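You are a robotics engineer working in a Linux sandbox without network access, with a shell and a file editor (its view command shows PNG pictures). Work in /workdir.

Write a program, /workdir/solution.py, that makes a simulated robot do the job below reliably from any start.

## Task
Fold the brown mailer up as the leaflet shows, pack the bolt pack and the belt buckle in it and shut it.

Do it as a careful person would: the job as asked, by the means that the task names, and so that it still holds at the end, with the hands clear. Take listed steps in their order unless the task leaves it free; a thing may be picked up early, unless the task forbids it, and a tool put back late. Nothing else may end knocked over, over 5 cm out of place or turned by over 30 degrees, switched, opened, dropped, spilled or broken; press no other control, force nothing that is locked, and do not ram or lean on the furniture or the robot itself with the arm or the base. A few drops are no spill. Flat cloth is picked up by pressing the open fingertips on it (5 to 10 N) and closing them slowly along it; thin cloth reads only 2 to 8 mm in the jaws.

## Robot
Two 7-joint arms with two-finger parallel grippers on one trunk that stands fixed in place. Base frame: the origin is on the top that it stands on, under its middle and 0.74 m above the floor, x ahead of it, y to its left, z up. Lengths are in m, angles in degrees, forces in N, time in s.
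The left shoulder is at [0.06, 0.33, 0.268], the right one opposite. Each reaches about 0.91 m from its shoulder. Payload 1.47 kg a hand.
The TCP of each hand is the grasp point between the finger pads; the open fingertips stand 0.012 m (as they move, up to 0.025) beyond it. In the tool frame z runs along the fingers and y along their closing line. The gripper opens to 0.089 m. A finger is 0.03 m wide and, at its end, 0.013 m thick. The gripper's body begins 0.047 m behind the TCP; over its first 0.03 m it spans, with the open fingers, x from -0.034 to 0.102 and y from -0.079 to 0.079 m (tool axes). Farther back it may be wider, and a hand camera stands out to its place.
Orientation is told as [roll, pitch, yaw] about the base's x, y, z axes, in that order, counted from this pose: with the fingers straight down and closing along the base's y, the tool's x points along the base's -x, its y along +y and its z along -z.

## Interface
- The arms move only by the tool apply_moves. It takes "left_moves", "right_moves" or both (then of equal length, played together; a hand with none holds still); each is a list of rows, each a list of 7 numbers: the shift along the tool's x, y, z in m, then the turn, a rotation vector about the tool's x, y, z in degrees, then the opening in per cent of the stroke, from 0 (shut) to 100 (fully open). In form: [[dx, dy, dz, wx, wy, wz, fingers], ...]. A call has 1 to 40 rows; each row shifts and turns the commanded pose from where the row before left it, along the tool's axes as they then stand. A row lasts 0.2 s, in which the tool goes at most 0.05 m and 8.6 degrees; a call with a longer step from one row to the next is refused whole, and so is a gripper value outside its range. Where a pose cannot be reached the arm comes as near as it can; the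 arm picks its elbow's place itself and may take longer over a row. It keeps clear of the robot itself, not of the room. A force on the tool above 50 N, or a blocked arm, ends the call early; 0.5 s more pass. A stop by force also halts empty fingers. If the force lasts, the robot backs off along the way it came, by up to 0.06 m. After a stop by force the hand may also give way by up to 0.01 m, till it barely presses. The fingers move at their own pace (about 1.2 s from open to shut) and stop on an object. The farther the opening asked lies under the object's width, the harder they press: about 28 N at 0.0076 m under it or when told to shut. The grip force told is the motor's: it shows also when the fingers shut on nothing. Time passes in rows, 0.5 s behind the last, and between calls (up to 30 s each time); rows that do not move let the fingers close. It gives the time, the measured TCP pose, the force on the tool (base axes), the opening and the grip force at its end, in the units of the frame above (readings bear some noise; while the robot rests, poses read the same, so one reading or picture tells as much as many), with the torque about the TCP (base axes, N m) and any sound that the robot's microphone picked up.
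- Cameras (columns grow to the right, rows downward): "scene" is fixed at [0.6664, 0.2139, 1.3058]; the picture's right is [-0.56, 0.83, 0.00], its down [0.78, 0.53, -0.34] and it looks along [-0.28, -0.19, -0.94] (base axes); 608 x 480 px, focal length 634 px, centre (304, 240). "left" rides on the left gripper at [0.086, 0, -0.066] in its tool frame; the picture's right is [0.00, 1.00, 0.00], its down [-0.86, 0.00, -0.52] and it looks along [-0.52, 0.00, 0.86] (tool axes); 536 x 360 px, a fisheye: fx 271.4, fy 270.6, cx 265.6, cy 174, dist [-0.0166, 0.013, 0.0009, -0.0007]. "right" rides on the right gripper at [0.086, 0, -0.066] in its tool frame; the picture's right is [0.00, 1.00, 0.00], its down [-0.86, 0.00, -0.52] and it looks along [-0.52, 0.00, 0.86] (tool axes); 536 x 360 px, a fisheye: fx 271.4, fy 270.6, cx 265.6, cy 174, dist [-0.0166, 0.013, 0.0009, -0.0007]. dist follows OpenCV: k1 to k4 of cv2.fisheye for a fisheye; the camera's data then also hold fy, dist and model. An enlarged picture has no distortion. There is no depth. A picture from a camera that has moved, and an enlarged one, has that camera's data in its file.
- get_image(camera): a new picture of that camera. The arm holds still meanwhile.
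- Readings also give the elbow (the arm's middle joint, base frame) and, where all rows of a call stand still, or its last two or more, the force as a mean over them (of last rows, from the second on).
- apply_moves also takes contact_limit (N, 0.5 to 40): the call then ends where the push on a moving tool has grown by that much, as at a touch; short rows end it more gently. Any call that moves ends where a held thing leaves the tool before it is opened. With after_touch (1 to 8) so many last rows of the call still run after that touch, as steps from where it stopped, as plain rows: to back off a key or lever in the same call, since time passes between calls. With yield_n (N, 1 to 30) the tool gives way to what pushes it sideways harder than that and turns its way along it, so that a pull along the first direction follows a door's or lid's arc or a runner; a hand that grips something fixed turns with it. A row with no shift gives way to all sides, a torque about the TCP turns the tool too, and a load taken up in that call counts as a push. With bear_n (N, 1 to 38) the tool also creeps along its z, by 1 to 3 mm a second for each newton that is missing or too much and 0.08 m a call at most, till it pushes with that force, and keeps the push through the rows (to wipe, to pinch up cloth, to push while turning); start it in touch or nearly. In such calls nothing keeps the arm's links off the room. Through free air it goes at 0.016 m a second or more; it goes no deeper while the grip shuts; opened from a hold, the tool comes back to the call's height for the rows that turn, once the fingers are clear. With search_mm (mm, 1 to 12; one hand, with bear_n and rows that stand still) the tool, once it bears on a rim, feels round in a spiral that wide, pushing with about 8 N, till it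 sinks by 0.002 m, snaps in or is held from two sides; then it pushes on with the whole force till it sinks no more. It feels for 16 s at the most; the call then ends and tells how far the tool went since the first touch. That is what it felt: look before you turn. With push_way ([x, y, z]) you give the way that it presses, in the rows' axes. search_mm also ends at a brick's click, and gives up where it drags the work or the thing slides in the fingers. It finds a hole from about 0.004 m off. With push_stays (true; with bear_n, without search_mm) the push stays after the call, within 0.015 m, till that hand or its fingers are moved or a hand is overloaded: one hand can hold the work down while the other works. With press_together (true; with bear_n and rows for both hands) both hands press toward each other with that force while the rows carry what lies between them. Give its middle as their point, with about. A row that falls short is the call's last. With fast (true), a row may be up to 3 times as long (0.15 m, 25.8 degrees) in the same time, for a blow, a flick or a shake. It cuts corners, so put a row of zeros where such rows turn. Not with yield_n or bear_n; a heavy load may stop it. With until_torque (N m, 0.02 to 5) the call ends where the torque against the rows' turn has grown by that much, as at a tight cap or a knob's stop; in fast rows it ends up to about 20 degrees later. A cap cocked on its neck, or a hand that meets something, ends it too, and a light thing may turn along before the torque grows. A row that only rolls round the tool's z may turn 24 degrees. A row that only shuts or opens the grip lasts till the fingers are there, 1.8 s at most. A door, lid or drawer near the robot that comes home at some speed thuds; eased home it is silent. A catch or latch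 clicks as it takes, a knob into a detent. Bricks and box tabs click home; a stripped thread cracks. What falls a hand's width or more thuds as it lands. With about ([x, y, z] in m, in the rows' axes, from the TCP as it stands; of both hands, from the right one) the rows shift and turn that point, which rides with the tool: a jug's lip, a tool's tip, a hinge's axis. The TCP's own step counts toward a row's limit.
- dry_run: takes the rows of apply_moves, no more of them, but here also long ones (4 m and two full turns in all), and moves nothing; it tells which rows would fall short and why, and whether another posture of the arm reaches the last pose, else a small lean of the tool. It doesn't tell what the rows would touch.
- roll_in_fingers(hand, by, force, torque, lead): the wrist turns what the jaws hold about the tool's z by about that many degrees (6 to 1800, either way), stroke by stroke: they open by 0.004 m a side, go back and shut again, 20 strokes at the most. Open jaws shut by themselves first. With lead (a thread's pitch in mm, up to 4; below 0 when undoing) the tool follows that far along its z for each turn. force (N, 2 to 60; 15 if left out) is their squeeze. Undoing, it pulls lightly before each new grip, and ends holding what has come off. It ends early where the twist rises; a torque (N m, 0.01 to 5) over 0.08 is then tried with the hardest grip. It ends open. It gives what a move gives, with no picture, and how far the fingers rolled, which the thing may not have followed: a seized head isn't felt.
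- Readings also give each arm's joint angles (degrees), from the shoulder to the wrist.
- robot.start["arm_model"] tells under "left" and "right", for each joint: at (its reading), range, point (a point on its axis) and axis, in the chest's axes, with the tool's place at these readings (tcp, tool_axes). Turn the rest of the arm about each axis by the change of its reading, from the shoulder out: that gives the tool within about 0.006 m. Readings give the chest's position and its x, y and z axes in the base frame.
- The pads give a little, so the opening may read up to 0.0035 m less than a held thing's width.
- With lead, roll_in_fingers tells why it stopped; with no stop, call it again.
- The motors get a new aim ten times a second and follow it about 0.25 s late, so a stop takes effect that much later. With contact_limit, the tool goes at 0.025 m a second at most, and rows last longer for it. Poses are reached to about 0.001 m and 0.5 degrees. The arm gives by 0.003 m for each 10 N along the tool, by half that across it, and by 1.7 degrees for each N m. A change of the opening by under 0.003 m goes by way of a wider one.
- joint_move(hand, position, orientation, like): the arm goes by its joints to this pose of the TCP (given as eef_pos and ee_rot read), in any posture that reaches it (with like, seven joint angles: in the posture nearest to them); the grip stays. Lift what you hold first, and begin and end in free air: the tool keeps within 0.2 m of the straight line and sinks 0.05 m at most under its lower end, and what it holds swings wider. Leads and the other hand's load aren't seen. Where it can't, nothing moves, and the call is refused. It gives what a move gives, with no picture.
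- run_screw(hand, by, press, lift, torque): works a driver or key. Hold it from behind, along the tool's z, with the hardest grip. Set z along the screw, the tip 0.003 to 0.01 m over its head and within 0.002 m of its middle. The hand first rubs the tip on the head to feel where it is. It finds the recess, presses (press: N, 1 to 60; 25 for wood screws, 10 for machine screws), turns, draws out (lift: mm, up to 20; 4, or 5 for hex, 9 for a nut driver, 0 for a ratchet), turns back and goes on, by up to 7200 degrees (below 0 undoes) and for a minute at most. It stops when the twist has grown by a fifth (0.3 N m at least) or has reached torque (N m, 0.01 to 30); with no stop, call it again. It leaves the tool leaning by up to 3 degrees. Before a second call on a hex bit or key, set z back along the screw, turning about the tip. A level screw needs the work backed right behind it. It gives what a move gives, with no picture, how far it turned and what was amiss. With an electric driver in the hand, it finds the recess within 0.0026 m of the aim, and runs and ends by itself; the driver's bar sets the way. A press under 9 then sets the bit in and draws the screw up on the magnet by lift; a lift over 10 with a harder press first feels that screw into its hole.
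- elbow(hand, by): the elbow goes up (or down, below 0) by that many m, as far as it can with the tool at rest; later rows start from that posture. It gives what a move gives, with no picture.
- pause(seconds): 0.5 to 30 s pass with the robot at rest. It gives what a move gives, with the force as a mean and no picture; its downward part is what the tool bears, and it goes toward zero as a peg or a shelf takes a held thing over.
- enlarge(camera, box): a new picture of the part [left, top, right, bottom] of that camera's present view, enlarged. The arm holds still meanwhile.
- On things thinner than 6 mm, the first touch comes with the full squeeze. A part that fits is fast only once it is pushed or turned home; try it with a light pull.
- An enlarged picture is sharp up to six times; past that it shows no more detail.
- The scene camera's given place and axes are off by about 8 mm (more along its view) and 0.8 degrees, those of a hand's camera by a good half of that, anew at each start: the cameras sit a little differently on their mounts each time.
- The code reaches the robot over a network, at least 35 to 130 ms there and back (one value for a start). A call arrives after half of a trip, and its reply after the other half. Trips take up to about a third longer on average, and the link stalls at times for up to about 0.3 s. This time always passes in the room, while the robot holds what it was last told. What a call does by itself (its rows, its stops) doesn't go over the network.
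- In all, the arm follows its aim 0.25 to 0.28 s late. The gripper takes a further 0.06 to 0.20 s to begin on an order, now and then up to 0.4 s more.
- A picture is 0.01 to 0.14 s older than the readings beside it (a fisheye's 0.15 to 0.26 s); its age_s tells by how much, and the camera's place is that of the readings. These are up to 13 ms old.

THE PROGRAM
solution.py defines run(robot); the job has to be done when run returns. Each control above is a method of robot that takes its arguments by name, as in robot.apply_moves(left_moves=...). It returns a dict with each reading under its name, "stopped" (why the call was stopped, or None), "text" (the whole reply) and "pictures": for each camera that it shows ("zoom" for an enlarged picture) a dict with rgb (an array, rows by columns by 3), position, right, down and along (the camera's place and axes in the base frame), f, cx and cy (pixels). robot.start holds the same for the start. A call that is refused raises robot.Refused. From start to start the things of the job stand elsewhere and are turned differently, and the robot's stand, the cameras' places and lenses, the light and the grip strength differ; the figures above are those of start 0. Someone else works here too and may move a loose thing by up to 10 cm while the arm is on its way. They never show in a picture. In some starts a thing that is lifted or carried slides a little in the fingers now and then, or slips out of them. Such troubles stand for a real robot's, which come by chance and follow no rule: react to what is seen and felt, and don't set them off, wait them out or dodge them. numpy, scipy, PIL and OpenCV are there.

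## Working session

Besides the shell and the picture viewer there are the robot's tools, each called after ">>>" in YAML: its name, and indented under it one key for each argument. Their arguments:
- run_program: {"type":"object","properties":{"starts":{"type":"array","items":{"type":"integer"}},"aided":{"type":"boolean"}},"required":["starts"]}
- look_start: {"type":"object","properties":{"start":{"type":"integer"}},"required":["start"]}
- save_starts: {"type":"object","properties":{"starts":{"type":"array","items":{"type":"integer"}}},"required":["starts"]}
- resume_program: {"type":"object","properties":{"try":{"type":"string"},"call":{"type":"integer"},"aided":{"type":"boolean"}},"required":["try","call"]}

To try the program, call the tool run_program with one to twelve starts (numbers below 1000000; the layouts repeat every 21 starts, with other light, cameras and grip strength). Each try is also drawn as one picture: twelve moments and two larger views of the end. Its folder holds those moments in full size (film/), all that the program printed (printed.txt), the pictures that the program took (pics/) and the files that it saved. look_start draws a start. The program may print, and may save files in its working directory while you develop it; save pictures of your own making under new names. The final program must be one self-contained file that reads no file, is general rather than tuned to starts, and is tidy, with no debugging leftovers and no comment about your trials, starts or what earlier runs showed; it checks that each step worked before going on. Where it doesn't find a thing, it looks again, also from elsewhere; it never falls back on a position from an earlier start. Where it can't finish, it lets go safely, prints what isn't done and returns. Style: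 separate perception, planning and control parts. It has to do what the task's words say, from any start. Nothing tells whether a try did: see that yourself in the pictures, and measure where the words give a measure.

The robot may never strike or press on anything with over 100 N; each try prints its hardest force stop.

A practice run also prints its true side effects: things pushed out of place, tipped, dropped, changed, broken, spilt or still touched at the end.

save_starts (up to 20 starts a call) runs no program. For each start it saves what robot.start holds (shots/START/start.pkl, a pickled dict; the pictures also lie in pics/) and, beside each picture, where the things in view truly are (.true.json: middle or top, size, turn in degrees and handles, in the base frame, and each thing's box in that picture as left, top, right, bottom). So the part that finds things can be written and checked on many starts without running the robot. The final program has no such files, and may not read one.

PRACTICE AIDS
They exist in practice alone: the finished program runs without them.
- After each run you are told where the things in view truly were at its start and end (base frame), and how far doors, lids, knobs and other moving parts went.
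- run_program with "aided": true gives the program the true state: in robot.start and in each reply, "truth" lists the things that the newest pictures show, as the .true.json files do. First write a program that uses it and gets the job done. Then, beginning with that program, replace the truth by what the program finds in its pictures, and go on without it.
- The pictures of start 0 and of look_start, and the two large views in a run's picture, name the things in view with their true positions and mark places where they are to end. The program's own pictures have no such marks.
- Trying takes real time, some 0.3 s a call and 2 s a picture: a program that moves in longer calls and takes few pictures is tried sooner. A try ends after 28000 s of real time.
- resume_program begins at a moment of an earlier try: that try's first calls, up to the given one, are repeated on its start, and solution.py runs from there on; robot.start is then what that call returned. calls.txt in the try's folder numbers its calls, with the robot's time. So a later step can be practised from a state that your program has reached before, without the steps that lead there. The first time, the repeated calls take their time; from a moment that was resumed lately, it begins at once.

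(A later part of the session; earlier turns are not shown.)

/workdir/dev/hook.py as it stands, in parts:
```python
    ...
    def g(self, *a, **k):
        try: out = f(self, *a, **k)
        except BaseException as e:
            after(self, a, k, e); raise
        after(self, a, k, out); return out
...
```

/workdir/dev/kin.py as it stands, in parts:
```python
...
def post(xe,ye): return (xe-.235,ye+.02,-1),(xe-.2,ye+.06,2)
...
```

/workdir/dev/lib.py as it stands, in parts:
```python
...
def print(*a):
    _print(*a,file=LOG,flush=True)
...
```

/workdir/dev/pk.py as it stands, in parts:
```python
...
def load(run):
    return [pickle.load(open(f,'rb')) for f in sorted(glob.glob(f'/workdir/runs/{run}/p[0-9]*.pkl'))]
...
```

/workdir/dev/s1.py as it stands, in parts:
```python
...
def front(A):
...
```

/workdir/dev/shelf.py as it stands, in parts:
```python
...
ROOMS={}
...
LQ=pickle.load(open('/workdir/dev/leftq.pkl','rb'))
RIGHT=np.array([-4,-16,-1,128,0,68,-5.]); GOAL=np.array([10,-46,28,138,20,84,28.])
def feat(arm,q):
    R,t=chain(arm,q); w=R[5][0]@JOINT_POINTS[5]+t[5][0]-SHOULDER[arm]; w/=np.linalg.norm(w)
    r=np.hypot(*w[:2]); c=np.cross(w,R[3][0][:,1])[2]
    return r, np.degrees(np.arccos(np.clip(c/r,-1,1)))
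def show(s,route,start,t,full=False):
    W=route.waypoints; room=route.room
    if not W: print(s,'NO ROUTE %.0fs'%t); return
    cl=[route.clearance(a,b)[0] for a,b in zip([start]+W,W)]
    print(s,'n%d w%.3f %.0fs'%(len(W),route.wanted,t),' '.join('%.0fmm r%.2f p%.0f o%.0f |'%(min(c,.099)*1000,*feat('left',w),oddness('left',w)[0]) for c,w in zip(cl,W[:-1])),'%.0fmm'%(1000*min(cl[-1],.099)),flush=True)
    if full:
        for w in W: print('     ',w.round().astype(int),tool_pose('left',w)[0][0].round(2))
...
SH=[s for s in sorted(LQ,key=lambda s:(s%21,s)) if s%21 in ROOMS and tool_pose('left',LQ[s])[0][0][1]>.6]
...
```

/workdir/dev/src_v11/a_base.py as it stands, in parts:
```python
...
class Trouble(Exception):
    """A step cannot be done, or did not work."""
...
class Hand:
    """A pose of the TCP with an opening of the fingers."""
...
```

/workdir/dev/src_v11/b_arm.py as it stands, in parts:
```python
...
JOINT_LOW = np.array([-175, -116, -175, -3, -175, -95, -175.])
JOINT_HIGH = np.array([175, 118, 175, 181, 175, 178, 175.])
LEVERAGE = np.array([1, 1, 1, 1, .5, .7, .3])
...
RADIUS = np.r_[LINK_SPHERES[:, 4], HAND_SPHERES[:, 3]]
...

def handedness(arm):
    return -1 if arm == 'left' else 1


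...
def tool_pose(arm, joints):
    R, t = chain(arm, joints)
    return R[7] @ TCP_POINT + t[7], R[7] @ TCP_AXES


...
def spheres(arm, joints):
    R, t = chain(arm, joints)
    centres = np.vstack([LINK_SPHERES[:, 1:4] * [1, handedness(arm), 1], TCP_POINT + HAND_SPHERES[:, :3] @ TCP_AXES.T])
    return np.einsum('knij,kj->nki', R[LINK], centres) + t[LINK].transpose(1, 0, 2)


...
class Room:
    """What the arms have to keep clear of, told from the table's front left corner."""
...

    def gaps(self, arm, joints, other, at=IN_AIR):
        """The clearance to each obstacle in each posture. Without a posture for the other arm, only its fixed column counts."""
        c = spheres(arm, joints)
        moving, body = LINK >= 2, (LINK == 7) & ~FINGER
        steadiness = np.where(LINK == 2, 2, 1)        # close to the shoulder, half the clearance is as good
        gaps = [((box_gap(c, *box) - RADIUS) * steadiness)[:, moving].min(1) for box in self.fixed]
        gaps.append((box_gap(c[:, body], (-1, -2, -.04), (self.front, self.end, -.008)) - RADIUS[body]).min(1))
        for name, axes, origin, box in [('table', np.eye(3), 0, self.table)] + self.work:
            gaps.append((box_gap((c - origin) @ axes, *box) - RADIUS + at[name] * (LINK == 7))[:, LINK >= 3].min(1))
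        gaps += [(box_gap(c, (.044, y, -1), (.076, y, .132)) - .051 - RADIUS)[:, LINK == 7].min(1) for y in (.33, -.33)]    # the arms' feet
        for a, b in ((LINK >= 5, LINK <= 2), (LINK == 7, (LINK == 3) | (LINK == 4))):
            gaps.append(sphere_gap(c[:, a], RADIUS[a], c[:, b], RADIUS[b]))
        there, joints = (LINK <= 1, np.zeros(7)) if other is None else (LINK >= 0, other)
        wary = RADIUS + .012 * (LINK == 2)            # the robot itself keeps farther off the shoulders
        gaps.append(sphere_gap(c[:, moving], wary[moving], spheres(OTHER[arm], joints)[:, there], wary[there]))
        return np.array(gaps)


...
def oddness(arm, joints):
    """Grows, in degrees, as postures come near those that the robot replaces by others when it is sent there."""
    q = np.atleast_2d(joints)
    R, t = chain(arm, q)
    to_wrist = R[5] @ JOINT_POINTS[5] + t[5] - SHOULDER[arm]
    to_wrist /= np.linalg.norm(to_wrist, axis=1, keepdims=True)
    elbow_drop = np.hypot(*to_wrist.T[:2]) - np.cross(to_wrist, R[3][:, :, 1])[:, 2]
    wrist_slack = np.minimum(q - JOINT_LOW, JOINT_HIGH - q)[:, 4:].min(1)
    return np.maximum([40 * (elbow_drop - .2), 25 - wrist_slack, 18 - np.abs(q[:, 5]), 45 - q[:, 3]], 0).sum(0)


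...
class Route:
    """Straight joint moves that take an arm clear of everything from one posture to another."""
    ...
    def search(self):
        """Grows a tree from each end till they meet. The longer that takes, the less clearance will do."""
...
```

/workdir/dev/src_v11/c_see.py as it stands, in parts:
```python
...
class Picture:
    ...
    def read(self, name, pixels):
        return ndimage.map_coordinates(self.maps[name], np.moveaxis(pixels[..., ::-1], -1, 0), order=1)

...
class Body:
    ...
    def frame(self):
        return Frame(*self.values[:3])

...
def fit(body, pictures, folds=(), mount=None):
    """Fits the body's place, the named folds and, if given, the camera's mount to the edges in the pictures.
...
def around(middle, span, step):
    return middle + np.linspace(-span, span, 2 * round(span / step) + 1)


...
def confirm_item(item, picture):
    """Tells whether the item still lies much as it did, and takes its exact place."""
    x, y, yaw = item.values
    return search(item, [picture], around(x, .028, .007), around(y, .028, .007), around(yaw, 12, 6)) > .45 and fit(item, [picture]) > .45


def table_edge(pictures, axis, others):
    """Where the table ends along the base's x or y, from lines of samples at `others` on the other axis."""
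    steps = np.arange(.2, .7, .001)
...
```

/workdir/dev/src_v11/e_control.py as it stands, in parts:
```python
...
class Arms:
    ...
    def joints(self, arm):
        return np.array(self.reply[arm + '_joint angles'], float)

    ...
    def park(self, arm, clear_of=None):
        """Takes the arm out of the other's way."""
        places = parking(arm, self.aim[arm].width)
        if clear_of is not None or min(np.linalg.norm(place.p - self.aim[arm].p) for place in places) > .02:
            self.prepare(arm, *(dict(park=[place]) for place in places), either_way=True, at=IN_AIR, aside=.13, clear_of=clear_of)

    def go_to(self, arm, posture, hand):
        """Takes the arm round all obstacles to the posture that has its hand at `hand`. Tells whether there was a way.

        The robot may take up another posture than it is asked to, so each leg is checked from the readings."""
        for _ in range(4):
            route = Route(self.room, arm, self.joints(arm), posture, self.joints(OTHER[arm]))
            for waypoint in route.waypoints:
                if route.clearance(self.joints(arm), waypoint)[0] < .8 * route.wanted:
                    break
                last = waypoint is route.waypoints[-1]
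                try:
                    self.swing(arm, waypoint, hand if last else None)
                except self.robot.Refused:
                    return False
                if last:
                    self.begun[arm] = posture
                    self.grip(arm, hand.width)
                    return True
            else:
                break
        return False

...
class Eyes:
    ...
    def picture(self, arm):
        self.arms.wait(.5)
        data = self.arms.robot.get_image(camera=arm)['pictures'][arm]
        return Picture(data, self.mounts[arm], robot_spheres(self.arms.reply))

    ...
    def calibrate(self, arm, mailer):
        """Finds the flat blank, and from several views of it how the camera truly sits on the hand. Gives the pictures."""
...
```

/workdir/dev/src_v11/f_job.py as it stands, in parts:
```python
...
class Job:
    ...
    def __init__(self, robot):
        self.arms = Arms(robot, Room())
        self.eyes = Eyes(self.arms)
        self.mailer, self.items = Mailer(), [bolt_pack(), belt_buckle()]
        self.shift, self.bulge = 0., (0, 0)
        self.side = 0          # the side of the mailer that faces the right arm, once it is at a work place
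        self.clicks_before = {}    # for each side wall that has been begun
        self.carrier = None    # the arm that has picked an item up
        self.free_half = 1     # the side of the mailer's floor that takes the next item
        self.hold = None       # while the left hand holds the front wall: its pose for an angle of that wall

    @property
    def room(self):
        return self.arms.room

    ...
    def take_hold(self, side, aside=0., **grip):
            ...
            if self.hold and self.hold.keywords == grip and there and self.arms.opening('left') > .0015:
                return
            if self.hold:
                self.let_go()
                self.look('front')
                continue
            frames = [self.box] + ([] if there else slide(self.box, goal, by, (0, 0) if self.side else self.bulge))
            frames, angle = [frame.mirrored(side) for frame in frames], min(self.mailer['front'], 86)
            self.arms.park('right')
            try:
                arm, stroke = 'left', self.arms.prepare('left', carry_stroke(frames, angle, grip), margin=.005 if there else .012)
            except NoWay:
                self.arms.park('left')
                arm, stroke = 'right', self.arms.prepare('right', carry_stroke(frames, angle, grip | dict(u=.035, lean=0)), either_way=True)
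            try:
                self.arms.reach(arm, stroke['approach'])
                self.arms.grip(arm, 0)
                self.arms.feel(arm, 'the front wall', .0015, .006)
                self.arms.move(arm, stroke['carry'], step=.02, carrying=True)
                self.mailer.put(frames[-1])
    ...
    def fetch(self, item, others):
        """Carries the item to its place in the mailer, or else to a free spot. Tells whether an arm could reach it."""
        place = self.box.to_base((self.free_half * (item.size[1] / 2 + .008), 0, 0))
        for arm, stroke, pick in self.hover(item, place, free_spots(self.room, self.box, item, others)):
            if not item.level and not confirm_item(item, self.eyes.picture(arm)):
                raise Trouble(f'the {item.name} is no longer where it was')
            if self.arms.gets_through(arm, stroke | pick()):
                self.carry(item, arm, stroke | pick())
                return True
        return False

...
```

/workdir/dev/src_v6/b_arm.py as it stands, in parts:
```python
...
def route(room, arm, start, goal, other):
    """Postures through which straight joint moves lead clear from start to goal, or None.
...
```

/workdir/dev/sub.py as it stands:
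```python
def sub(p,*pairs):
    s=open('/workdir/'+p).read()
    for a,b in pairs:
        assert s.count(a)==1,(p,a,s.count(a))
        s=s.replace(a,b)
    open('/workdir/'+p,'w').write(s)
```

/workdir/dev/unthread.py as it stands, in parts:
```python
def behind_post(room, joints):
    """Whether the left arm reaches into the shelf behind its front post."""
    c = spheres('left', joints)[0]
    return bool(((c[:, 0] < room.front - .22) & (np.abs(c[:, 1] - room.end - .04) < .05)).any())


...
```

```bash
cd /workdir; export OMP_NUM_THREADS=1 OPENBLAS_NUM_THREADS=1; cat > dev/t127.py <<'E'
exec(open('/workdir/dev/shelf.py').read())
n=0; D=[]
for f in sorted(glob.glob('runs/075_*/lottery.txt')):
    for l in open(f):
        a,t=l.split('|',1); w=a.split(); v=np.array(w[1:],float); q0,q,q1=v[:7],v[7:14],v[14:]
        e=np.linalg.norm(spheres('right',q)-spheres('right',q1),axis=2).max(); n+=1
        if w[0]=='A': D.append((e,np.abs(q-q1).max(),*feat('right',q),*q))
        if e>.05 or w[0]!='A': print(w[0],q0.round().astype(int),q.round().astype(int),q1.round().astype(int),'e%.2f r%.2f p%.0f'%(e,*feat('right',q)),t.strip()[:90])
D=np.array(D); print(n,(D[:,0]>.05).mean(),np.percentile(D[:,0],[50,75,90,95]),np.percentile(D[:,1],[50,75,90,95]))
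np.save('dev/lot.npy',D)
E
python3 dev/t127.py
```

```text
A [ 119  -45  -10   87 -101   93  -67] [ 101  -51   23  108 -120  110  -43] [ -33  -52  -15   64 -140  -58   77] e0.39 r0.34 p64 
B [ -33  -52  -15   64 -140  -58   77] [ 119  -45  -10   87 -101   93  -67] [112 -44 -10  87 -96  88 -66] e0.02 r0.13 p85 
C [112 -44 -10  87 -96  88 -66] [ 101  -51   23  108 -120  110  -43] [ -32  -52  -15   65 -140  -57   77] e0.39 r0.34 p64 
A [ -58  -47   11   93 -119  -61   77] [-65 -35  22 103 -85 -60 111] [   6  -29  -10   97 -135  -28  136] e0.17 r0.42 p31 
B [   6  -29  -10   97 -135  -28  136] [ -58  -47   11   93 -119  -61   77] [ -59  -47   11   93 -118  -61   77] e0.00 r0.15 p77 
C [ -59  -47   11   93 -118  -61   77] [-65 -35  22 103 -85 -60 111] [-94 -43  30 101 -71 -78 117] e0.09 r0.42 p31 
A [-126  -32    6   83  -44  142  -62] [-134  -48   21  103  -74  110  -80] [-126  -32    6   83  -44  142  -62] e0.16 r0.30 p63 REFUSED it found no way there; nothing moved
A [-98 -18   0  80  90  73 -54] [-147  -56  -16   70  107   41  -32] [-21  36 145  76 155  73  -7] e0.21 r0.40 p144 
B [-21  36 145  76 155  73  -7] [-98 -18   0  80  90  73 -54] [-93 -19  -3  80  89  72 -54] e0.01 r0.39 p0 
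C [-93 -19  -3  80  89  72 -54] [-147  -56  -16   70  107   41  -32] [-20  37 146  75 154  73  -8] e0.20 r0.40 p144 
A [ 78 -28 -12  70 -52 -61 -18] [ 58 -34   8  89 -79 -60  -1] [ 78 -28 -12  70 -52 -61 -18] e0.28 r0.24 p19 REFUSED it found no way there; nothing moved
A [138 -64  15 120 -40 -37 -66] [140 -80  11 111 -37 -27 -14] [ 77 -64 -32  95 -40 -71  66] e0.27 r0.40 p153 
B [ 77 -64 -32  95 -40 -71  66] [138 -64  15 120 -40 -37 -66] [135 -64  15 119 -41 -38 -63] e0.01 r0.24 p86 
C [135 -64  15 119 -41 -38 -63] [140 -80  11 111 -37 -27 -14] [154 -77  25 115   2 -24 -63] e0.07 r0.40 p153 
A [148 -66  13 143  38 -43 -41] [150 -79   9 146  26 -28 -37] [109 -75 -10 140 -53 -41  54] e0.19 r0.16 p81 
B [109 -75 -10 140 -53 -41  54] [148 -66  13 143  38 -43 -41] [147 -66  13 143  37 -43 -41] e0.00 r0.31 p43 
C [147 -66  13 143  37 -43 -41] [150 -79   9 146  26 -28 -37] [109 -76 -10 140 -53 -41  54] e0.18 r0.16 p81 
A [ 57 -36 -40  74 -71  71  -2] [ 103  -45  -27  106 -116   72   -7] [ 103   48 -153   76 -105  -46   81] e0.40 r0.39 p53 
B [ 103   48 -153   76 -105  -46   81] [ 57 -36 -40  74 -71  71  -2] [ 53 -34 -41  74 -66  68  -3] e0.01 r0.41 p71 
C [ 53 -34 -41  74 -66  68  -3] [ 103  -45  -27  106 -116   72   -7] [ 102   48 -153   77 -103  -47   80] e0.41 r0.39 p53 
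A [ -79  -43   16  104 -105  -45   96] [-134  -65   -1  123  -91  -36  111] [  12  -46   -6  118   58  -92 -110] e0.45 r0.02 p53 
B [  12  -46   -6  118   58  -92 -110] [ -79  -43   16  104 -105  -45   96] [ -78  -43   15  105 -105  -44   96] e0.01 r0.29 p40 
C [ -78  -43   15  105 -105  -44   96] [-134  -65   -1  123  -91  -36  111] [  13  -46   -6  118   58  -93 -111] e0.45 r0.02 p53 
533 0.017341040462427744 [0.006 0.011 0.018 0.023] [2.2  4.05 6.4  7.3 ]
```

```bash
cd /workdir; export OMP_NUM_THREADS=1 OPENBLAS_NUM_THREADS=1; cat > dev/t128.py <<'E'
exec(open('/workdir/dev/shelf.py').read())
D=np.load('dev/lot.npy'); S=pickle.load(open('dev/swings.pkl','rb'))
E=np.array([(o[4],0,o[5],o[6],*o[2]) for o in S])
for name,A in (('exp',D),('runs',E)):
    print(name); bad=A[:,0]>.05
    for lab,col,edges in (('J2',A[:,5],(-120,-70,-55,-40,-25,0,40,60,120)),('|J1|',abs(A[:,4]),(0,40,80,100,120,140,180)),('|J3|',abs(A[:,6]),(0,10,20,40,80,120,180)),('J4',A[:,7],(0,80,100,120,140,160,190)),('|J5|',abs(A[:,8]),(0,30,60,90,120,180)),('J6',A[:,9],(-100,-40,0,40,80,120,180)),('r',A[:,2],(0,.1,.2,.3,.4,.5,1.1))):
        print('  ',lab,' | '.join('%g..%g %d/%d'%(a,b,bad[(col>=a)&(col<b)].sum(),((col>=a)&(col<b)).sum()) for a,b in zip(edges,edges[1:])))
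# error pattern: how does the posture that is reached differ
rows=[]
for f in sorted(glob.glob('runs/075_*/lottery.txt')):
    for l in open(f):
        w=l.split('|')[0].split(); v=np.array(w[1:],float)
        if np.abs(v[7:14]-v[14:]).max()<15: rows.append(v)
V=np.array(rows); d=V[:,14:]-V[:,7:14]; m=V[:,7:14]-V[:,:7]
print('corr with move',[round(np.corrcoef(d[:,i],m[:,i])[0,1],2) for i in range(7)]); print('corr with value',[round(np.corrcoef(d[:,i],V[:,7+i])[0,1],2) for i in range(7)]); print(d.std(0))
for i in range(7): print(i,'grid',[(g,round(abs(np.exp(2j*np.pi*V[:,14+i]/g).mean()),2)) for g in (5,7.5,10,11.46,12,14.3,15,17.2,20) if abs(np.exp(2j*np.pi*V[:,14+i]/g).mean())>.12])
E
python3 dev/t128.py
```

```text
exp
   J2 -120..-70 2/26 | -70..-55 2/34 | -55..-40 3/144 | -40..-25 2/232 | -25..0 0/83 | 0..40 0/0 | 40..60 0/0 | 60..120 0/0
   |J1| 0..40 0/126 | 40..80 2/150 | 80..100 0/74 | 100..120 2/50 | 120..140 2/55 | 140..180 3/64
   |J3| 0..10 3/180 | 10..20 2/159 | 20..40 4/158 | 40..80 0/22 | 80..120 0/0 | 120..180 0/0
   J4 0..80 1/298 | 80..100 1/142 | 100..120 5/41 | 120..140 1/15 | 140..160 1/23 | 160..190 0/0
   |J5| 0..30 1/143 | 30..60 1/109 | 60..90 3/103 | 90..120 3/94 | 120..180 1/70
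   J6 -100..-40 2/121 | -40..0 3/47 | 0..40 0/24 | 40..80 2/110 | 80..120 2/137 | 120..180 0/80
   r 0..0.1 1/23 | 0.1..0.2 1/113 | 0.2..0.3 1/162 | 0.3..0.4 5/185 | 0.4..0.5 1/31 | 0.5..1.1 0/5
runs
   J2 -120..-70 2/34 | -70..-55 8/99 | -55..-40 1/412 | -40..-25 0/907 | -25..0 2/1342 | 0..40 2/1574 | 40..60 2/561 | 60..120 2/250
   |J1| 0..40 8/2868 | 40..80 3/1565 | 80..100 4/397 | 100..120 1/207 | 120..140 3/105 | 140..180 0/37
   |J3| 0..10 5/418 | 10..20 2/426 | 20..40 3/1151 | 40..80 5/1860 | 80..120 1/952 | 120..180 3/372
   J4 0..80 0/211 | 80..100 1/577 | 100..120 6/1254 | 120..140 11/1965 | 140..160 1/1107 | 160..190 0/65
   |J5| 0..30 5/2848 | 30..60 7/1267 | 60..90 3/487 | 90..120 2/263 | 120..180 2/314
   J6 -100..-40 0/349 | -40..0 2/232 | 0..40 2/370 | 40..80 7/2487 | 80..120 3/1605 | 120..180 5/136
   r 0..0.1 0/3 | 0.1..0.2 3/7 | 0.2..0.3 2/9 | 0.3..0.4 0/16 | 0.4..0.5 1/38 | 0.5..1.1 13/5106
corr with move [np.float64(-0.33), np.float64(-0.13), np.float64(0.07), np.float64(0.13), np.float64(-0.19), np.float64(-0.14), np.float64(-0.18)]
corr with value [np.float64(-0.58), np.float64(-0.04), np.float64(-0.09), np.float64(0.03), np.float64(-0.28), np.float64(-0.27), np.float64(-0.19)]
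[3.23  0.683 1.113 0.39  2.262 1.451 1.774]
0 grid []
1 grid []
2 grid []
3 grid [(5, np.float64(0.33)), (7.5, np.float64(0.31)), (10, np.float64(0.35)), (11.46, np.float64(0.32)), (12, np.float64(0.28)), (14.3, np.float64(0.32)), (15, np.float64(0.33)), (17.2, np.float64(0.3)), (20, np.float64(0.33))]
4 grid [(15, np.float64(0.12))]
5 grid [(14.3, np.float64(0.17)), (15, np.float64(0.13)), (20, np.float64(0.24))]
6 grid []
```

```bash
cd /workdir; export OMP_NUM_THREADS=1 OPENBLAS_NUM_THREADS=1; python3 - <<'E'
exec(open('dev/sub.py').read())
sub('src/b_arm.py',("""    elbow_drop = np.hypot(*to_wrist.T[:2]) - np.cross(to_wrist, R[3][:, :, 1])[:, 2]
""","""    level = np.hypot(*to_wrist.T[:2])
    elbow_drop = level - np.cross(to_wrist, R[3][:, :, 1])[:, 2]
    crouch = np.minimum(2 * (-42 - q[:, 1]), 150 * (.58 - level))       # the wrist stands low over the shoulder
"""),("[40 * (elbow_drop - .2), 25","[40 * (elbow_drop - .2), crouch, 25"))
E
cat > dev/t129.py <<'E'
exec(open('/workdir/dev/shelf.py').read()); exec(open('/workdir/dev/unthread.py').read())
HUB=np.array(eval(sys.argv[2]),float)
for s in eval(sys.argv[1]):
    q=LQ[s]; room=Room(*ROOMS[s%21])
    if not behind_post(room,q): continue
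    t=time.time(); r=Route(room,'left',q,HUB,RIGHT); show(s,r,q,time.time()-t,len(sys.argv)>3)
    if s in (16,96):
        print('hub gaps',room.gaps('left',HUB,RIGHT)[:,0].round(2),tool_pose('left',HUB)[0],oddness('left',HUB))
        t=time.time(); r=Route(room,'left',HUB,GOAL,RIGHT); show('  on',r,HUB,time.time()-t,True)
E
H="[-100,-30,0,72,0,60,100]"; (python3 dev/t129.py "SOME[::2]" $H > /tmp/a.txt &  python3 dev/t129.py "SOME[1::2]" $H > /tmp/b.txt; wait); cat /tmp/a.txt /tmp/b.txt
```

```text
5009 n6 w0.021 10s 50mm r0.85 p40 o0 | 50mm r0.89 p33 o0 | 50mm r0.75 p17 o0 | 41mm r0.51 p47 o10 | 23mm r0.54 p142 o37 | 25mm
33 n7 w0.021 11s 35mm r0.87 p21 o2 | 29mm r0.75 p6 o0 | 24mm r0.45 p21 o19 | 24mm r0.20 p4 o23 | 26mm r0.07 p133 o30 | 35mm r0.09 p130 o0 | 43mm
96 n5 w0.027 3s 61mm r0.64 p7 o0 | 52mm r0.45 p14 o12 | 52mm r0.10 p87 o11 | 51mm r0.05 p102 o0 | 76mm
hub gaps [0.03 0.13 0.32 0.32 0.05 0.22 0.17 0.62 0.14 0.34 0.82 0.37 0.67 1.07 0.26 0.22 0.38] [[0.003 0.653 0.877]] [0.]
  on n4 w0.027 1s 99mm r0.08 p103 o0 | 98mm r0.54 p124 o32 | 59mm r0.46 p48 o0 | 62mm
      [-124  -41    7   77  -20   45  109] [-0.03  0.53  0.97]
      [-123  -67   29   86  -19   46   84] [0.31 0.43 0.9 ]
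      [-54 -36  36  95  13  56  69] [0.52 0.33 0.67]
      [ 10 -46  28 138  20  84  28] [0.24 0.11 0.3 ]
35 n4 w0.025 6s 36mm r0.67 p6 o0 | 35mm r0.33 p44 o37 | 35mm r0.58 p176 o39 | 45mm
5033 n5 w0.015 8s 33mm r0.82 p2 o0 | 51mm r0.60 p8 o0 | 52mm r0.59 p49 o0 | 50mm r0.06 p127 o0 | 89mm
16 n5 w0.023 7s 26mm r0.71 p17 o0 | 26mm r0.56 p1 o5 | 28mm r0.51 p127 o36 | 49mm r0.05 p73 o0 | 47mm
hub gaps [0.04 0.13 0.24 0.27 0.05 0.22 0.17 0.66 0.14 0.34 0.82 0.37 0.67 1.07 0.26 0.22 0.38] [[0.003 0.653 0.877]] [0.]
  on n5 w0.027 2s 74mm r0.21 p109 o3 | 74mm r0.22 p140 o20 | 52mm r0.09 p161 o0 | 54mm r0.46 p17 o0 | 99mm
      [-86 -41 -18  70  24  54  59] [-0.05  0.5   0.97]
      [-67 -48 -11  74  42  51  59] [0.08 0.42 1.  ]
      [-33 -29  -3  49  36  60  78] [0.23 0.35 1.03]
      [ -5 -39  13 121  11  76  19] [0.4  0.23 0.45]
      [ 10 -46  28 138  20  84  28] [0.24 0.11 0.3 ]
79 n4 w0.014 9s 29mm r0.60 p20 o0 | 33mm r0.59 p45 o0 | 49mm r0.22 p133 o7 | 60mm
38 n7 w0.023 9s 66mm r0.90 p40 o0 | 58mm r0.83 p1 o0 | 46mm r0.57 p32 o1 | 36mm r0.46 p65 o21 | 36mm r0.22 p3 o19 | 29mm r0.07 p108 o0 | 91mm
5036 n5 w0.026 6s 29mm r0.69 p15 o0 | 41mm r0.60 p16 o0 | 35mm r0.53 p30 o1 | 26mm r0.59 p134 o32 | 32mm
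104 n5 w0.027 5s 64mm r0.70 p6 o0 | 49mm r0.45 p3 o12 | 49mm r0.57 p162 o38 | 59mm r0.04 p105 o0 | 99mm
12 n7 w0.027 9s 50mm r0.77 p38 o0 | 42mm r0.69 p42 o0 | 39mm r0.60 p44 o0 | 31mm r0.54 p64 o10 | 30mm r0.50 p112 o32 | 30mm r0.12 p140 o0 | 30mm
75 n5 w0.027 5s 45mm r0.61 p1 o0 | 44mm r0.59 p24 o0 | 60mm r0.42 p58 o0 | 62mm r0.13 p101 o0 | 60mm
5052 n6 w0.027 6s 99mm r0.63 p10 o0 | 68mm r0.51 p8 o11 | 54mm r0.59 p51 o1 | 58mm r0.57 p62 o6 | 50mm r0.11 p172 o1 | 68mm
77 n6 w0.016 11s 37mm r0.87 p38 o0 | 38mm r0.84 p18 o0 | 21mm r0.45 p39 o20 | 27mm r0.58 p57 o3 | 36mm r0.29 p110 o7 | 38mm
5096 n6 w0.015 10s 33mm r0.78 p61 o17 | 25mm r0.74 p36 o0 | 25mm r0.52 p16 o9 | 25mm r0.56 p102 o22 | 58mm r0.04 p134 o0 | 74mm
80 n6 w0.022 9s 37mm r0.84 p38 o0 | 35mm r0.82 p1 o0 | 48mm r0.64 p7 o0 | 42mm r0.33 p47 o43 | 51mm r0.56 p163 o39 | 48mm
20 n6 w0.027 4s 56mm r0.66 p1 o0 | 63mm r0.58 p9 o0 | 63mm r0.30 p15 o20 | 55mm r0.12 p177 o27 | 53mm r0.08 p130 o0 | 91mm
125 n5 w0.023 9s 31mm r0.77 p3 o0 | 34mm r0.62 p14 o0 | 45mm r0.52 p35 o8 | 48mm r0.58 p171 o38 | 51mm
```

```bash
cd /workdir; export OMP_NUM_THREADS=1 OPENBLAS_NUM_THREADS=1; cat > dev/t130.py <<'E'
exec(open('/workdir/dev/shelf.py').read())
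seed=int(sys.argv[1]); rng=np.random.default_rng(seed); W=np.array(eval(sys.argv[2]),float)
rooms=[Room(.369,.49),Room(.369,.54)]
def leg(a,b,rooms=rooms):
    L=np.linspace(np.atleast_2d(a),np.atleast_2d(b),14); P=L.reshape(-1,7); tcp=tool_pose('left',P)[0].reshape(len(L),-1,3)
    dev=np.linalg.norm(tcp-np.linspace(tcp[0],tcp[-1],len(tcp)),axis=2).max(0); sink=(np.minimum(tcp[0,:,2],tcp[-1,:,2])-tcp[...,2]).max(0)
    G=np.array([r.gaps('left',P,RIGHT).min(0).reshape(len(L),-1) for r in rooms])
    return (np.maximum(.075-G,0)**2).mean((0,1))*1e4+(np.maximum(.075-G.min((0,1)),0)**2)*1e4+300*np.maximum(dev-.12,0)+300*np.maximum(sink-.02,0)+.004*np.linalg.norm((L[-1]-L[0])*LEVERAGE,axis=1), G.min(1)
ENTRY=np.array([-100,-22,0,112,0,62,100.])
def cost(i,T):
    c=.15*oddness('left',T)+.004*np.abs(T[:,[2,4]]).sum(1)
    c+=leg(W[i-1] if i else ENTRY,T)[0]
    if i+1<len(W): c+=leg(T,W[i+1])[0]
    else: c+=leg(T,np.array([-3,-16,-1,128,0,68,60.]))[0]
    return c
t=time.time()
for sp in np.geomspace(22,2,130):
    for i in range(len(W)):
        T=W[i]+sp*rng.normal(size=(40,7))/LEVERAGE*(rng.random((40,7))<.35); T[0]=W[i]; T=np.clip(T,JOINT_LOW+25,JOINT_HIGH-25).round()
        W[i]=T[cost(i,T).argmin()]
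print('%.0fs'%(time.time()-t))
for a,b in zip([ENTRY,*W],[*W,np.array([-3,-16,-1,128,0,68,60.])]): print(b.astype(int).tolist(),tool_pose('left',b)[0][0].round(2),leg(a,b)[1][:,0],'r%.2f p%.0f'%feat('left',b),'odd %.0f'%oddness('left',b)[0])
E
(python3 dev/t130.py 0 "[[-105,-38,0,120,0,85,100],[-105,-48,0,85,0,130,100],[-100,-38,0,60,0,40,100],[-20,-38,0,65,0,40,80],[-5,-30,0,100,0,60,60]]" > /tmp/a.txt & python3 dev/t130.py 1 "[[-100,-35,0,120,-80,70,100],[-100,-42,0,100,-130,80,100],[-100,-38,0,70,-130,50,100],[-30,-38,0,70,-80,40,80],[-5,-30,0,100,-30,60,60]]" > /tmp/b.txt; wait);(python3 dev/t130.py 2 "[[-100,-35,0,120,80,70,100],[-100,-42,0,100,130,80,100],[-100,-38,0,70,130,50,100],[-30,-38,0,70,80,40,80],[-5,-30,0,100,30,60,60]]" >> /tmp/a.txt & python3 dev/t130.py 3 "[[-100,-35,0,125,0,25,100],[-100,-42,0,120,0,-70,100],[-30,-42,0,120,0,-70,80],[-5,-30,0,115,0,20,60]]" >> /tmp/b.txt; wait); cat /tmp/a.txt /tmp/b.txt
```

```text
89s
[-149, -44, -24, 124, 12, 136, 147] [-0.02  0.35  0.42] [-0.029 -0.029] r0.49 p35 odd 4
[-121, -57, 37, 62, -33, 139, 49] [0.17 0.3  0.68] [0.074 0.074] r0.58 p120 odd 27
[-65, -34, 32, 77, 0, 112, 36] [0.33 0.4  0.62] [0.075 0.075] r0.34 p61 odd 0
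[-29, -36, 11, 93, 0, 94, 46] [0.36 0.4  0.6 ] [0.078 0.078] r0.25 p27 odd 0
[-14, -38, 22, 100, 0, 86, 52] [0.39 0.24 0.57] [0.075 0.075] r0.36 p40 odd 0
[-3, -16, -1, 128, 0, 68, 60] [0.45 0.36 0.26] [0.047 0.076] r0.80 p0 odd 0
89s
[-150, -73, -38, 156, 115, 133, 149] [0.08 0.29 0.67] [-0.029 -0.029] r0.64 p66 odd 7
[-120, -41, 3, 73, 102, 130, 80] [0.34 0.33 0.79] [0.075 0.075] r0.07 p151 odd 0
[-40, -38, 10, 79, 0, 91, 37] [0.31 0.43 0.73] [0.075 0.077] r0.12 p63 odd 0
[-40, -38, 10, 79, 0, 91, 37] [0.31 0.43 0.73] [0.075 0.077] r0.12 p63 odd 0
[-39, -38, 12, 79, 0, 91, 37] [0.32 0.41 0.73] [0.075 0.076] r0.14 p66 odd 0
[-3, -16, -1, 128, 0, 68, 60] [0.45 0.36 0.26] [0.047 0.076] r0.80 p0 odd 0
89s
[-61, -34, -13, 58, -95, 43, 64] [-0.13  0.44  1.08] [-0.064 -0.064] r0.14 p120 odd 1
[-37, -32, 3, 53, 0, 18, 45] [0.1  0.33 1.13] [0.073 0.093] r0.10 p164 odd 0
[-26, -35, 1, 64, 0, 27, 48] [0.19 0.38 1.08] [0.078 0.081] r0.05 p167 odd 0
[-25, -35, 1, 65, 0, 28, 48] [0.2  0.38 1.07] [0.076 0.081] r0.04 p164 odd 0
[-8, -40, 19, 86, 0, 45, 53] [0.35 0.17 0.87] [0.075 0.075] r0.23 p63 odd 0
[-3, -16, -1, 128, 0, 68, 60] [0.45 0.36 0.26] [0.047 0.075] r0.80 p0 odd 0
71s
[-100, -30, -5, 59, 12, 23, 139] [-0.01  0.46  1.1 ] [-0.064 -0.064] r0.04 p94 odd 0
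[-55, -36, 0, 65, 0, -18, 106] [0.03 0.28 1.13] [0.075 0.097] r0.05 p180 odd 0
[-40, -32, 0, 70, 0, -18, 96] [0.1  0.36 1.12] [0.094 0.094] r0.07 p0 odd 0
[-3, -41, 22, 97, 0, 31, 75] [0.37 0.1  0.84] [0.075 0.075] r0.32 p51 odd 0
[-3, -16, -1, 128, 0, 68, 60] [0.45 0.36 0.26] [0.047 0.079] r0.80 p0 odd 0
```

```bash
cd /workdir; export OMP_NUM_THREADS=1 OPENBLAS_NUM_THREADS=1; python3 - <<'E'
exec(open('/workdir/dev/shelf.py').read())
for q in ([-100,-18,0,122,0,50,100],[-100,-25,0,135,0,25,100],[-100,-30,0,140,0,25,100],[-100,-38,0,145,0,30,100],[-100,-38,0,140,0,60,100],[-100,-42,0,140,0,85,100],[-100,-50,0,145,0,85,100],[-100,-58,0,150,0,88,100],[-100,-50,0,140,0,120,100],[-100,-45,0,135,0,130,100]):
    q=np.array(q,float); c=spheres('left',q)[0]
    print(q,tool_pose('left',q)[0][0].round(2),'ymax %.3f'%(c[:,1]+RADIUS).max(),Room(.369,.49).gaps('left',q,RIGHT)[[0,1,3,4,8,-3,-2],0],Room(.369,.54).gaps('left',q,RIGHT).min().round(3),'r%.2f'%feat('left',q)[0],oddness('left',q).round())
E
```

```text
[-100.  -18.    0.  122.    0.   50.  100.] [-0.02  0.81  0.37] ymax 0.870 [ 0.064  0.146 -0.049  0.055  0.207  0.191  0.223] -0.049 r0.73 [0.]
[-100.  -25.    0.  135.    0.   25.  100.] [-0.03  0.82  0.39] ymax 0.880 [ 0.071  0.149 -0.033  0.08   0.172  0.164  0.228] -0.033 r0.75 [0.]
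[-100.  -30.    0.  140.    0.   25.  100.] [-0.02  0.8   0.38] ymax 0.855 [ 0.063  0.149 -0.041  0.088  0.148  0.153  0.228] -0.041 r0.72 [0.]
[-100.  -38.    0.  145.    0.   30.  100.] [-0.02  0.76  0.38] ymax 0.816 [ 0.054  0.155 -0.046  0.088  0.11   0.142  0.228] -0.046 r0.66 [0.]
[-100.  -38.    0.  140.    0.   60.  100.] [-0.    0.69  0.32] ymax 0.746 [ 0.054  0.141 -0.087  0.084  0.11   0.153  0.217] -0.087 r0.62 [0.]
[-100.  -42.    0.  140.    0.   85.  100.] [0.02 0.58 0.3 ] ymax 0.664 [ 0.051  0.13  -0.104  0.097  0.093  0.149  0.193] -0.059 r0.56 [0.]
[-100.  -50.    0.  145.    0.   85.  100.] [0.02 0.56 0.3 ] ymax 0.639 [ 0.042  0.135 -0.087  0.099  0.059  0.123  0.193] -0.037 r0.50 [13.]
[-100.  -58.    0.  150.    0.   88.  100.] [0.03 0.53 0.29] ymax 0.607 [ 0.029  0.141 -0.055  0.109  0.03   0.089  0.189] -0.027 r0.42 [23.]
[-100.  -50.    0.  140.    0.  120.  100.] [0.04 0.42 0.32] ymax 0.591 [0.023 0.169 0.011 0.082 0.059 0.013 0.13 ] 0.013 r0.44 [16.]
[-100.  -45.    0.  135.    0.  130.  100.] [0.05 0.4  0.35] ymax 0.606 [0.026 0.163 0.032 0.063 0.08  0.023 0.104] 0.023 r0.47 [6.]
```

```bash
cd /workdir; export OMP_NUM_THREADS=1 OPENBLAS_NUM_THREADS=1; sed -i 's/^ENTRY=.*/ENTRY=np.array([-103,-18,0,112,0,30,100.]); print(rooms[0].gaps("left",ENTRY,RIGHT).min())/; s/np.geomspace(22,2,130)/np.geomspace(14,2,90)/; s/np.atleast_2d(b),14)/np.atleast_2d(b),16)/' dev/t130.py
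(python3 dev/t130.py 0 "[[-110,-30,0,118,0,75,100],[-115,-44,0,115,0,140,100],[-110,-44,0,80,0,140,100],[-50,-38,10,80,0,110,80]]" > /tmp/a.txt & python3 dev/t130.py 1 "[[-95,-30,0,125,-90,40,100],[-90,-42,0,130,-90,100,100],[-90,-44,0,95,-110,90,100],[-40,-38,10,85,-60,80,80]]" > /tmp/b.txt; wait);(python3 dev/t130.py 2 "[[-115,-30,0,125,90,40,100],[-120,-42,0,130,90,110,100],[-120,-44,0,90,90,130,100],[-50,-38,10,80,20,100,60]]" >> /tmp/a.txt & python3 dev/t130.py 3 "[[-95,-30,0,125,80,-30,100],[-90,-42,0,125,70,-70,100],[-90,-42,0,95,20,-60,100],[-30,-38,0,90,0,-25,60]]" >> /tmp/b.txt; wait); cat /tmp/a.txt /tmp/b.txt
```

```text
-0.03218095411756413
59s
[-94, -24, -8, 130, 92, 35, 25] [0.02 0.85 0.47] [-0.032 -0.032] r0.72 p4 odd 0
[-129, -50, -17, 125, 19, 143, 99] [0.06 0.37 0.44] [0.035 0.035] r0.38 p36 odd 16
[-114, -37, 4, 51, -24, 143, 43] [-0.01  0.33  0.69] [0.062 0.062] r0.20 p168 odd 8
[-47, -42, 19, 80, 8, 142, 77] [0.18 0.29 0.58] [0.07 0.07] r0.22 p86 odd 0
[-3, -16, -1, 128, 0, 68, 60] [0.45 0.36 0.26] [0.047 0.07 ] r0.80 p0 odd 0
-0.03218095411756413
60s
[-120, -47, 9, 148, 118, 45, 143] [0.02 0.76 0.51] [-0.032 -0.032] r0.58 p11 odd 0
[-147, -52, -15, 130, 35, 107, 73] [-0.05  0.5   0.45] [0.06 0.06] r0.38 p33 odd 20
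[-149, -43, -27, 89, 58, 152, 129] [0.08 0.37 0.65] [0.064 0.065] r0.33 p71 odd 3
[-52, -36, 18, 65, 56, 150, 129] [0.19 0.14 0.63] [0.064 0.064] r0.18 p99 odd 0
[-3, -16, -1, 128, 0, 68, 60] [0.45 0.36 0.26] [0.047 0.069] r0.80 p0 odd 0
-0.03218095411756413
60s
[-109, -17, 12, 124, -76, 32, 135] [-0.06  0.87  0.45] [-0.032 -0.032] r0.76 p5 odd 0
[-78, -62, -8, 139, -37, 151, -19] [-0.08  0.29  0.4 ] [0.021 0.021] r0.27 p27 odd 40
[-138, -46, 126, 45, -103, 134, -104] [0.45 0.29 0.73] [0.034 0.034] r0.87 p42 odd 1
[-44, -39, 36, 93, 0, 90, 10] [0.41 0.29 0.58] [0.075 0.075] r0.44 p56 odd 0
[-3, -16, -1, 128, 0, 68, 60] [0.45 0.36 0.26] [0.047 0.077] r0.80 p0 odd 0
-0.03218095411756413
63s
[-102, -37, -10, 142, 150, 37, 144] [-0.09  0.78  0.53] [-0.032 -0.032] r0.66 p9 odd 0
[-85, -61, 0, 124, 122, -70, 131] [-0.15  0.46  0.56] [0.037 0.037] r0.09 p0 odd 38
[-101, -43, 15, 92, 20, -70, 126] [0.1  0.24 1.  ] [0.037 0.037] r0.20 p60 odd 2
[-54, -42, 28, 95, 0, 22, 92] [0.45 0.34 0.87] [0.077 0.078] r0.36 p60 odd 0
[-3, -16, -1, 128, 0, 68, 60] [0.45 0.36 0.26] [0.047 0.078] r0.80 p0 odd 0
```

```bash
cd /workdir; export OMP_NUM_THREADS=1 OPENBLAS_NUM_THREADS=1; python3 - <<'E'
exec(open('/workdir/dev/shelf.py').read())
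rng=np.random.default_rng(0)
rooms=[Room(.369,.49),Room(.369,.54)]
for q in ([-130,-50,-17,125,19,140,99],[-140,-45,-20,120,25,140,100],[-145,-42,-20,112,25,135,100],[-150,-42,-25,112,35,130,100],[-150,-42,-20,105,35,125,100],[-135,-42,-15,110,20,140,100]):
    q=np.array(q,float); c=spheres('left',q)[0]
    print(q,tool_pose('left',q)[0][0].round(2),'ymax %.3f'%(c[:,1]+RADIUS).max(),[(r.gaps('left',q,RIGHT).min().round(3),r.gaps('left',q,RIGHT).argmin()) for r in rooms],'r%.2f'%feat('left',q)[0],oddness('left',q).round())
E
sed -i 's/if s in (16,96)/if s in ()/' dev/t129.py
H="[-140,-45,-20,120,25,140,100]"; (python3 dev/t129.py "SOME[::2]" $H > /tmp/a.txt &  python3 dev/t129.py "SOME[1::2]" $H > /tmp/b.txt; wait); cat /tmp/a.txt /tmp/b.txt
```

```text
[-130.  -50.  -17.  125.   19.  140.   99.] [0.05 0.38 0.44] ymax 0.458 [(np.float64(0.066), np.int64(14)), (np.float64(0.066), np.int64(14))] r0.38 [16.]
[-140.  -45.  -20.  120.   25.  140.  100.] [0.02 0.4  0.46] ymax 0.454 [(np.float64(0.077), np.int64(15)), (np.float64(0.077), np.int64(15))] r0.42 [6.]
[-145.  -42.  -20.  112.   25.  135.  100.] [-0.02  0.41  0.49] ymax 0.455 [(np.float64(0.091), np.int64(15)), (np.float64(0.091), np.int64(15))] r0.39 [0.]
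[-150.  -42.  -25.  112.   35.  130.  100.] [-0.05  0.42  0.52] ymax 0.469 [(np.float64(0.083), np.int64(5)), (np.float64(0.083), np.int64(5))] r0.43 [0.]
[-150.  -42.  -20.  105.   35.  125.  100.] [-0.06  0.44  0.55] ymax 0.489 [(np.float64(0.066), np.int64(4)), (np.float64(0.111), np.int64(5))] r0.34 [0.]
[-135.  -42.  -15.  110.   20.  140.  100.] [0.01 0.41 0.49] ymax 0.473 [(np.float64(0.069), np.int64(4)), (np.float64(0.077), np.int64(15))] r0.34 [0.]
5009 n6 w0.027 6s 61mm r0.87 p45 o2 | 50mm r0.84 p43 o1 | 27mm r0.80 p4 o0 | 27mm r0.74 p18 o0 | 33mm r0.54 p9 o0 | 41mm
33 n5 w0.019 9s 39mm r0.86 p19 o0 | 34mm r0.73 p4 o0 | 34mm r0.43 p22 o19 | 27mm r0.44 p14 o3 | 50mm
96 n3 w0.027 2s 60mm r0.70 p2 o0 | 38mm r0.52 p14 o0 | 43mm
35 n3 w0.027 4s 42mm r0.67 p24 o0 | 31mm r0.50 p7 o0 | 52mm
5033 n5 w0.022 8s 50mm r0.89 p21 o0 | 69mm r0.83 p4 o0 | 54mm r0.52 p36 o8 | 49mm r0.26 p19 o4 | 77mm
16 n3 w0.027 4s 37mm r0.66 p16 o0 | 30mm r0.48 p4 o0 | 33mm
79 n3 w0.024 5s 37mm r0.67 p5 o0 | 30mm r0.46 p5 o0 | 32mm
38 n5 w0.027 4s 61mm r0.84 p52 o5 | 44mm r0.82 p17 o0 | 33mm r0.76 p10 o0 | 28mm r0.58 p21 o0 | 28mm
5036 n4 w0.027 4s 33mm r0.68 p2 o0 | 40mm r0.63 p4 o0 | 34mm r0.42 p13 o2 | 52mm
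104 n2 w0.018 6s 49mm r0.64 p23 o0 | 45mm
12 n3 w0.025 6s 40mm r0.76 p16 o0 | 38mm r0.50 p15 o2 | 46mm
75 n3 w0.027 2s 48mm r0.66 p12 o0 | 40mm r0.44 p27 o8 | 71mm
5052 n3 w0.027 1s 99mm r0.63 p10 o0 | 50mm r0.44 p26 o6 | 55mm
77 n4 w0.024 6s 37mm r0.78 p1 o0 | 35mm r0.59 p4 o0 | 35mm r0.51 p1 o0 | 35mm
5096 n5 w0.027 7s 34mm r0.79 p47 o11 | 29mm r0.80 p42 o0 | 54mm r0.76 p20 o0 | 41mm r0.54 p14 o0 | 38mm
80 n4 w0.026 6s 33mm r0.82 p6 o0 | 42mm r0.63 p11 o0 | 39mm r0.52 p22 o0 | 39mm
20 n5 w0.027 3s 52mm r0.73 p8 o0 | 53mm r0.67 p18 o0 | 57mm r0.69 p19 o0 | 55mm r0.51 p41 o5 | 44mm
125 n5 w0.023 8s 36mm r0.85 p20 o0 | 38mm r0.68 p0 o0 | 26mm r0.55 p6 o0 | 25mm r0.43 p28 o0 | 75mm
```

```bash
cd /workdir; export OMP_NUM_THREADS=1 OPENBLAS_NUM_THREADS=1; sed -i 's/^ENTRY=.*/ENTRY=np.array([-143,-43,-20,116,25,138,100.])/; s/np.geomspace(14,2,90)/np.geomspace(10,2,50)/; s/c=.15\*oddness/c=.3*np.maximum(T[:,5]-138,0)+.3*oddness/; s/\[-3,-16,-1,128,0,68,60.\]/[10,-40,20,128,10,80,30.]/g' dev/t130.py
(python3 dev/t130.py 0 "[[-114,-38,4,70,-10,135,60],[-47,-40,19,80,8,130,60]]" > /tmp/a.txt & python3 dev/t130.py 1 "[[-60,-40,10,75,0,130,60]]" > /tmp/b.txt; wait); cat /tmp/a.txt /tmp/b.txt
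```

```text
17s
[-116, -42, 9, 66, -22, 145, 56] [0.02 0.34 0.65] [0.073 0.074] r0.17 p143 odd 5
[3, -36, 12, 63, 15, 138, 70] [0.13 0.21 0.65] [0.071 0.073] r0.14 p116 odd 0
[10, -40, 20, 128, 10, 80, 30] [0.32 0.13 0.37] [0.073 0.073] r0.54 p24 odd 0
9s
[-67, -43, -3, 64, 23, 145, 93] [0.12 0.31 0.65] [0.052 0.062] r0.19 p169 odd 9
[10, -40, 20, 128, 10, 80, 30] [0.32 0.13 0.37] [0.06 0.06] r0.54 p24 odd 0
```

```bash
cd /workdir; export OMP_NUM_THREADS=1 OPENBLAS_NUM_THREADS=1; python3 - <<'E'
exec(open('dev/sub.py').read())
sub('src/b_arm.py',("""

def handedness(arm):""","""# Postures that take the left arm from behind the shelf's post to before it: drawn in, raised, and turned to the front.
ROUND_THE_POST = np.array([[-143., -43, -20, 116, 25, 138, 100], [-116, -40, 7, 68, -15, 138, 60], [0, -36, 12, 66, 12, 135, 60]])


def handedness(arm):"""),
("""    def gaps(self, arm, joints""","""    def behind_post(self, joints):
        \"\"\"Whether the left arm, in this posture, reaches into the shelf behind its front post.\"\"\"
        x, y, _ = spheres('left', joints)[0].T
        return ((x < self.front - .22) & (np.abs(y - self.end - .04) < .05)).any()

    def gaps(self, arm, joints"""))
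sub('src/e_control.py',("""    def go_to(self, arm, posture, hand):""","""    def leave_shelf(self):
        \"\"\"Brings the left arm round the shelf's post, if it is behind it. What remains undone is left to the next route.\"\"\"
        for posture in ROUND_THE_POST if self.room.behind_post(self.joints('left')) else ():
            (p,), (R,) = tool_pose('left', posture)
            if not self.go_to('left', posture, Hand(p, R, self.aim['left'].width)):
                return

    def go_to(self, arm, posture, hand):"""))
sub('src/f_job.py',("""        self.arms.park('right')
        self.eyes.calibrate('left', self.mailer)
""","""        self.arms.park('right')
        self.arms.leave_shelf()
        self.eyes.calibrate('left', self.mailer)
"""),
("""            if not item.level and not confirm_item(item, self.eyes.picture(arm)):
                raise Trouble(f'the {item.name} is no longer where it was')
""","""            if not item.level and not confirm_item(item, self.eyes.picture(arm)):
                doubted, self.doubted = self.doubted, item.frame.origin
                if np.linalg.norm(self.doubted - doubted) > .005:
                    raise Trouble(f'the {item.name} is not seen where it was')
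"""),
("""        self.free_half = 1     # the side of the mailer's floor that takes the next item
""","""        self.free_half = 1     # the side of the mailer's floor that takes the next item
        self.doubted = np.inf  # where a close look last missed an item; a fresh search that ends there overrules it
"""))
sub('src/c_see.py',("""    x, y, yaw = item.values
    return search(item, [picture], around(x, .028, .007), around(y, .028, .007), around(yaw, 12, 6)) > .45 and fit(item, [picture]) > .45
""","""    x, y, yaw = item.values
    if search(item, [picture], around(x, .028, .007), around(y, .028, .007), around(yaw, 12, 6)) > .45 and fit(item, [picture]) > .45:
        return True
    item.values[:] = x, y, yaw
    return False
"""))
E
sed -n 28,36p src/b_arm.py; cat > dev/t131.py <<'E'
exec(open('/workdir/dev/shelf.py').read())
ROOMS[9]=(.369,.54)
print([s for s in LQ if s%21 in ROOMS and Room(*ROOMS[s%21]).behind_post(LQ[s]) and s not in SH], [s for s in SH if not Room(*ROOMS[s%21]).behind_post(LQ[s])])
for end in (.44,.49,.54):
    room=Room(.369,end); W=list(ROUND_THE_POST)+[GOAL]
    for a,b in zip(W,W[1:]):
        r=Route(room,'left',a,b,RIGHT); show(end,r,a,0)
print(oddness('left',ROUND_THE_POST))
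E
python3 dev/t131.py; echo 'STOP[0] = 2' > dev/e13.py; dev/mk.sh e13
```

```text
    [0, .038, .014, .022], [0, -.038, .014, .022]])
RADIUS = np.r_[LINK_SPHERES[:, 4], HAND_SPHERES[:, 3]]
LINK = np.r_[LINK_SPHERES[:, 0], np.full(len(HAND_SPHERES), 7)].astype(int)
FINGER = np.arange(len(LINK)) >= len(LINK) - 4
# By how much the hand may come closer to each part than the arm may.
AT_WORK, AT_PACKING, AT_TABLE, IN_AIR = (dict(table=a, tray=b, lid=c) for a, b, c in ((1, 1, 1), (1, 1, .015), (1, 0, 0), (0, 0, 0)))
# Postures that take the left arm from behind the shelf's post to before it: drawn in, raised, and turned to the front.
ROUND_THE_POST = np.array([[-143., -43, -20, 116, 25, 138, 100], [-116, -40, 7, 68, -15, 138, 60], [0, -36, 12, 66, 12, 135, 60]])

[5092, 5048, 39, 5002, 5040, 5074, 5039, 5006, 5054, 5084, 19, 5028, 5029, 29, 5091, 5003, 5017, 5097, 5019, 5049, 5026, 5070, 31, 5027, 18, 32, 5024, 5063, 5035, 100, 97, 109, 110, 118, 123] [37, 5014, 5056, 5077, 5098, 17, 122, 5015]
0.44 n2 w0.027 0s 52mm r0.05 p99 o0 | 87mm
0.44 n2 w0.027 0s 43mm r0.14 p156 o8 | 43mm
0.44 n1 w0.027 0s  99mm
0.49 n1 w0.027 0s  37mm
0.49 n1 w0.027 0s  32mm
0.49 n1 w0.027 0s  99mm
0.54 n1 w0.027 0s  81mm
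0.54 n1 w0.027 0s  75mm
0.54 n1 w0.027 0s  99mm
[2.    0.306 0.   ]
```

```bash
cd /workdir; export OMP_NUM_THREADS=1 OPENBLAS_NUM_THREADS=1; python3 - <<'E'
exec(open('dev/sub.py').read())
sub('src/b_arm.py',("""        return ((x < self.front - .22) & (np.abs(y - self.end - .04) < .05)).any()
""","""        return y[-1] > self.end + .04 and (x[np.abs(y - self.end - .04) < .04] < self.front - .22).any()
"""))
exec(open('/workdir/dev/shelf.py').read())
ROOMS[9]=(.369,.54)
print([s for s in LQ if s%21 in ROOMS and Room(*ROOMS[s%21]).behind_post(LQ[s]) and s not in SH], [s for s in SH if not Room(*ROOMS[s%21]).behind_post(LQ[s])])
for W in (ROUND_THE_POST, np.array([[-143.,-43,-20,116,25,138,100],[-116, -42, 9, 66, -22, 145, 56],[3, -36, 12, 63, 15, 138, 70]])):
  for a,b in zip(W,W[1:]):
    g=Room(.369,.49).gaps('left',np.linspace(a,b,40),RIGHT); print(g.min(1), g.min(0).argmin())
E
```

```text
[5028, 5091, 5049, 5070] [37, 5014, 5056, 5077, 5098, 17, 122, 5015]
[0.097 0.109 0.138 0.109 0.037 0.094 0.147 0.601 0.091 0.317 0.467 0.343 0.262 0.675 0.108 0.081 0.318] 34
[0.039 0.132 0.186 0.169 0.032 0.163 0.075 0.621 0.085 0.311 0.677 0.35  0.425 0.66  0.21  0.093 0.345] 6
[0.112 0.113 0.138 0.109 0.073 0.094 0.147 0.601 0.085 0.311 0.467 0.343 0.262 0.675 0.108 0.074 0.317] 32
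[0.075 0.125 0.181 0.163 0.07  0.156 0.073 0.616 0.074 0.305 0.68  0.345 0.423 0.654 0.195 0.078 0.339] 17
```

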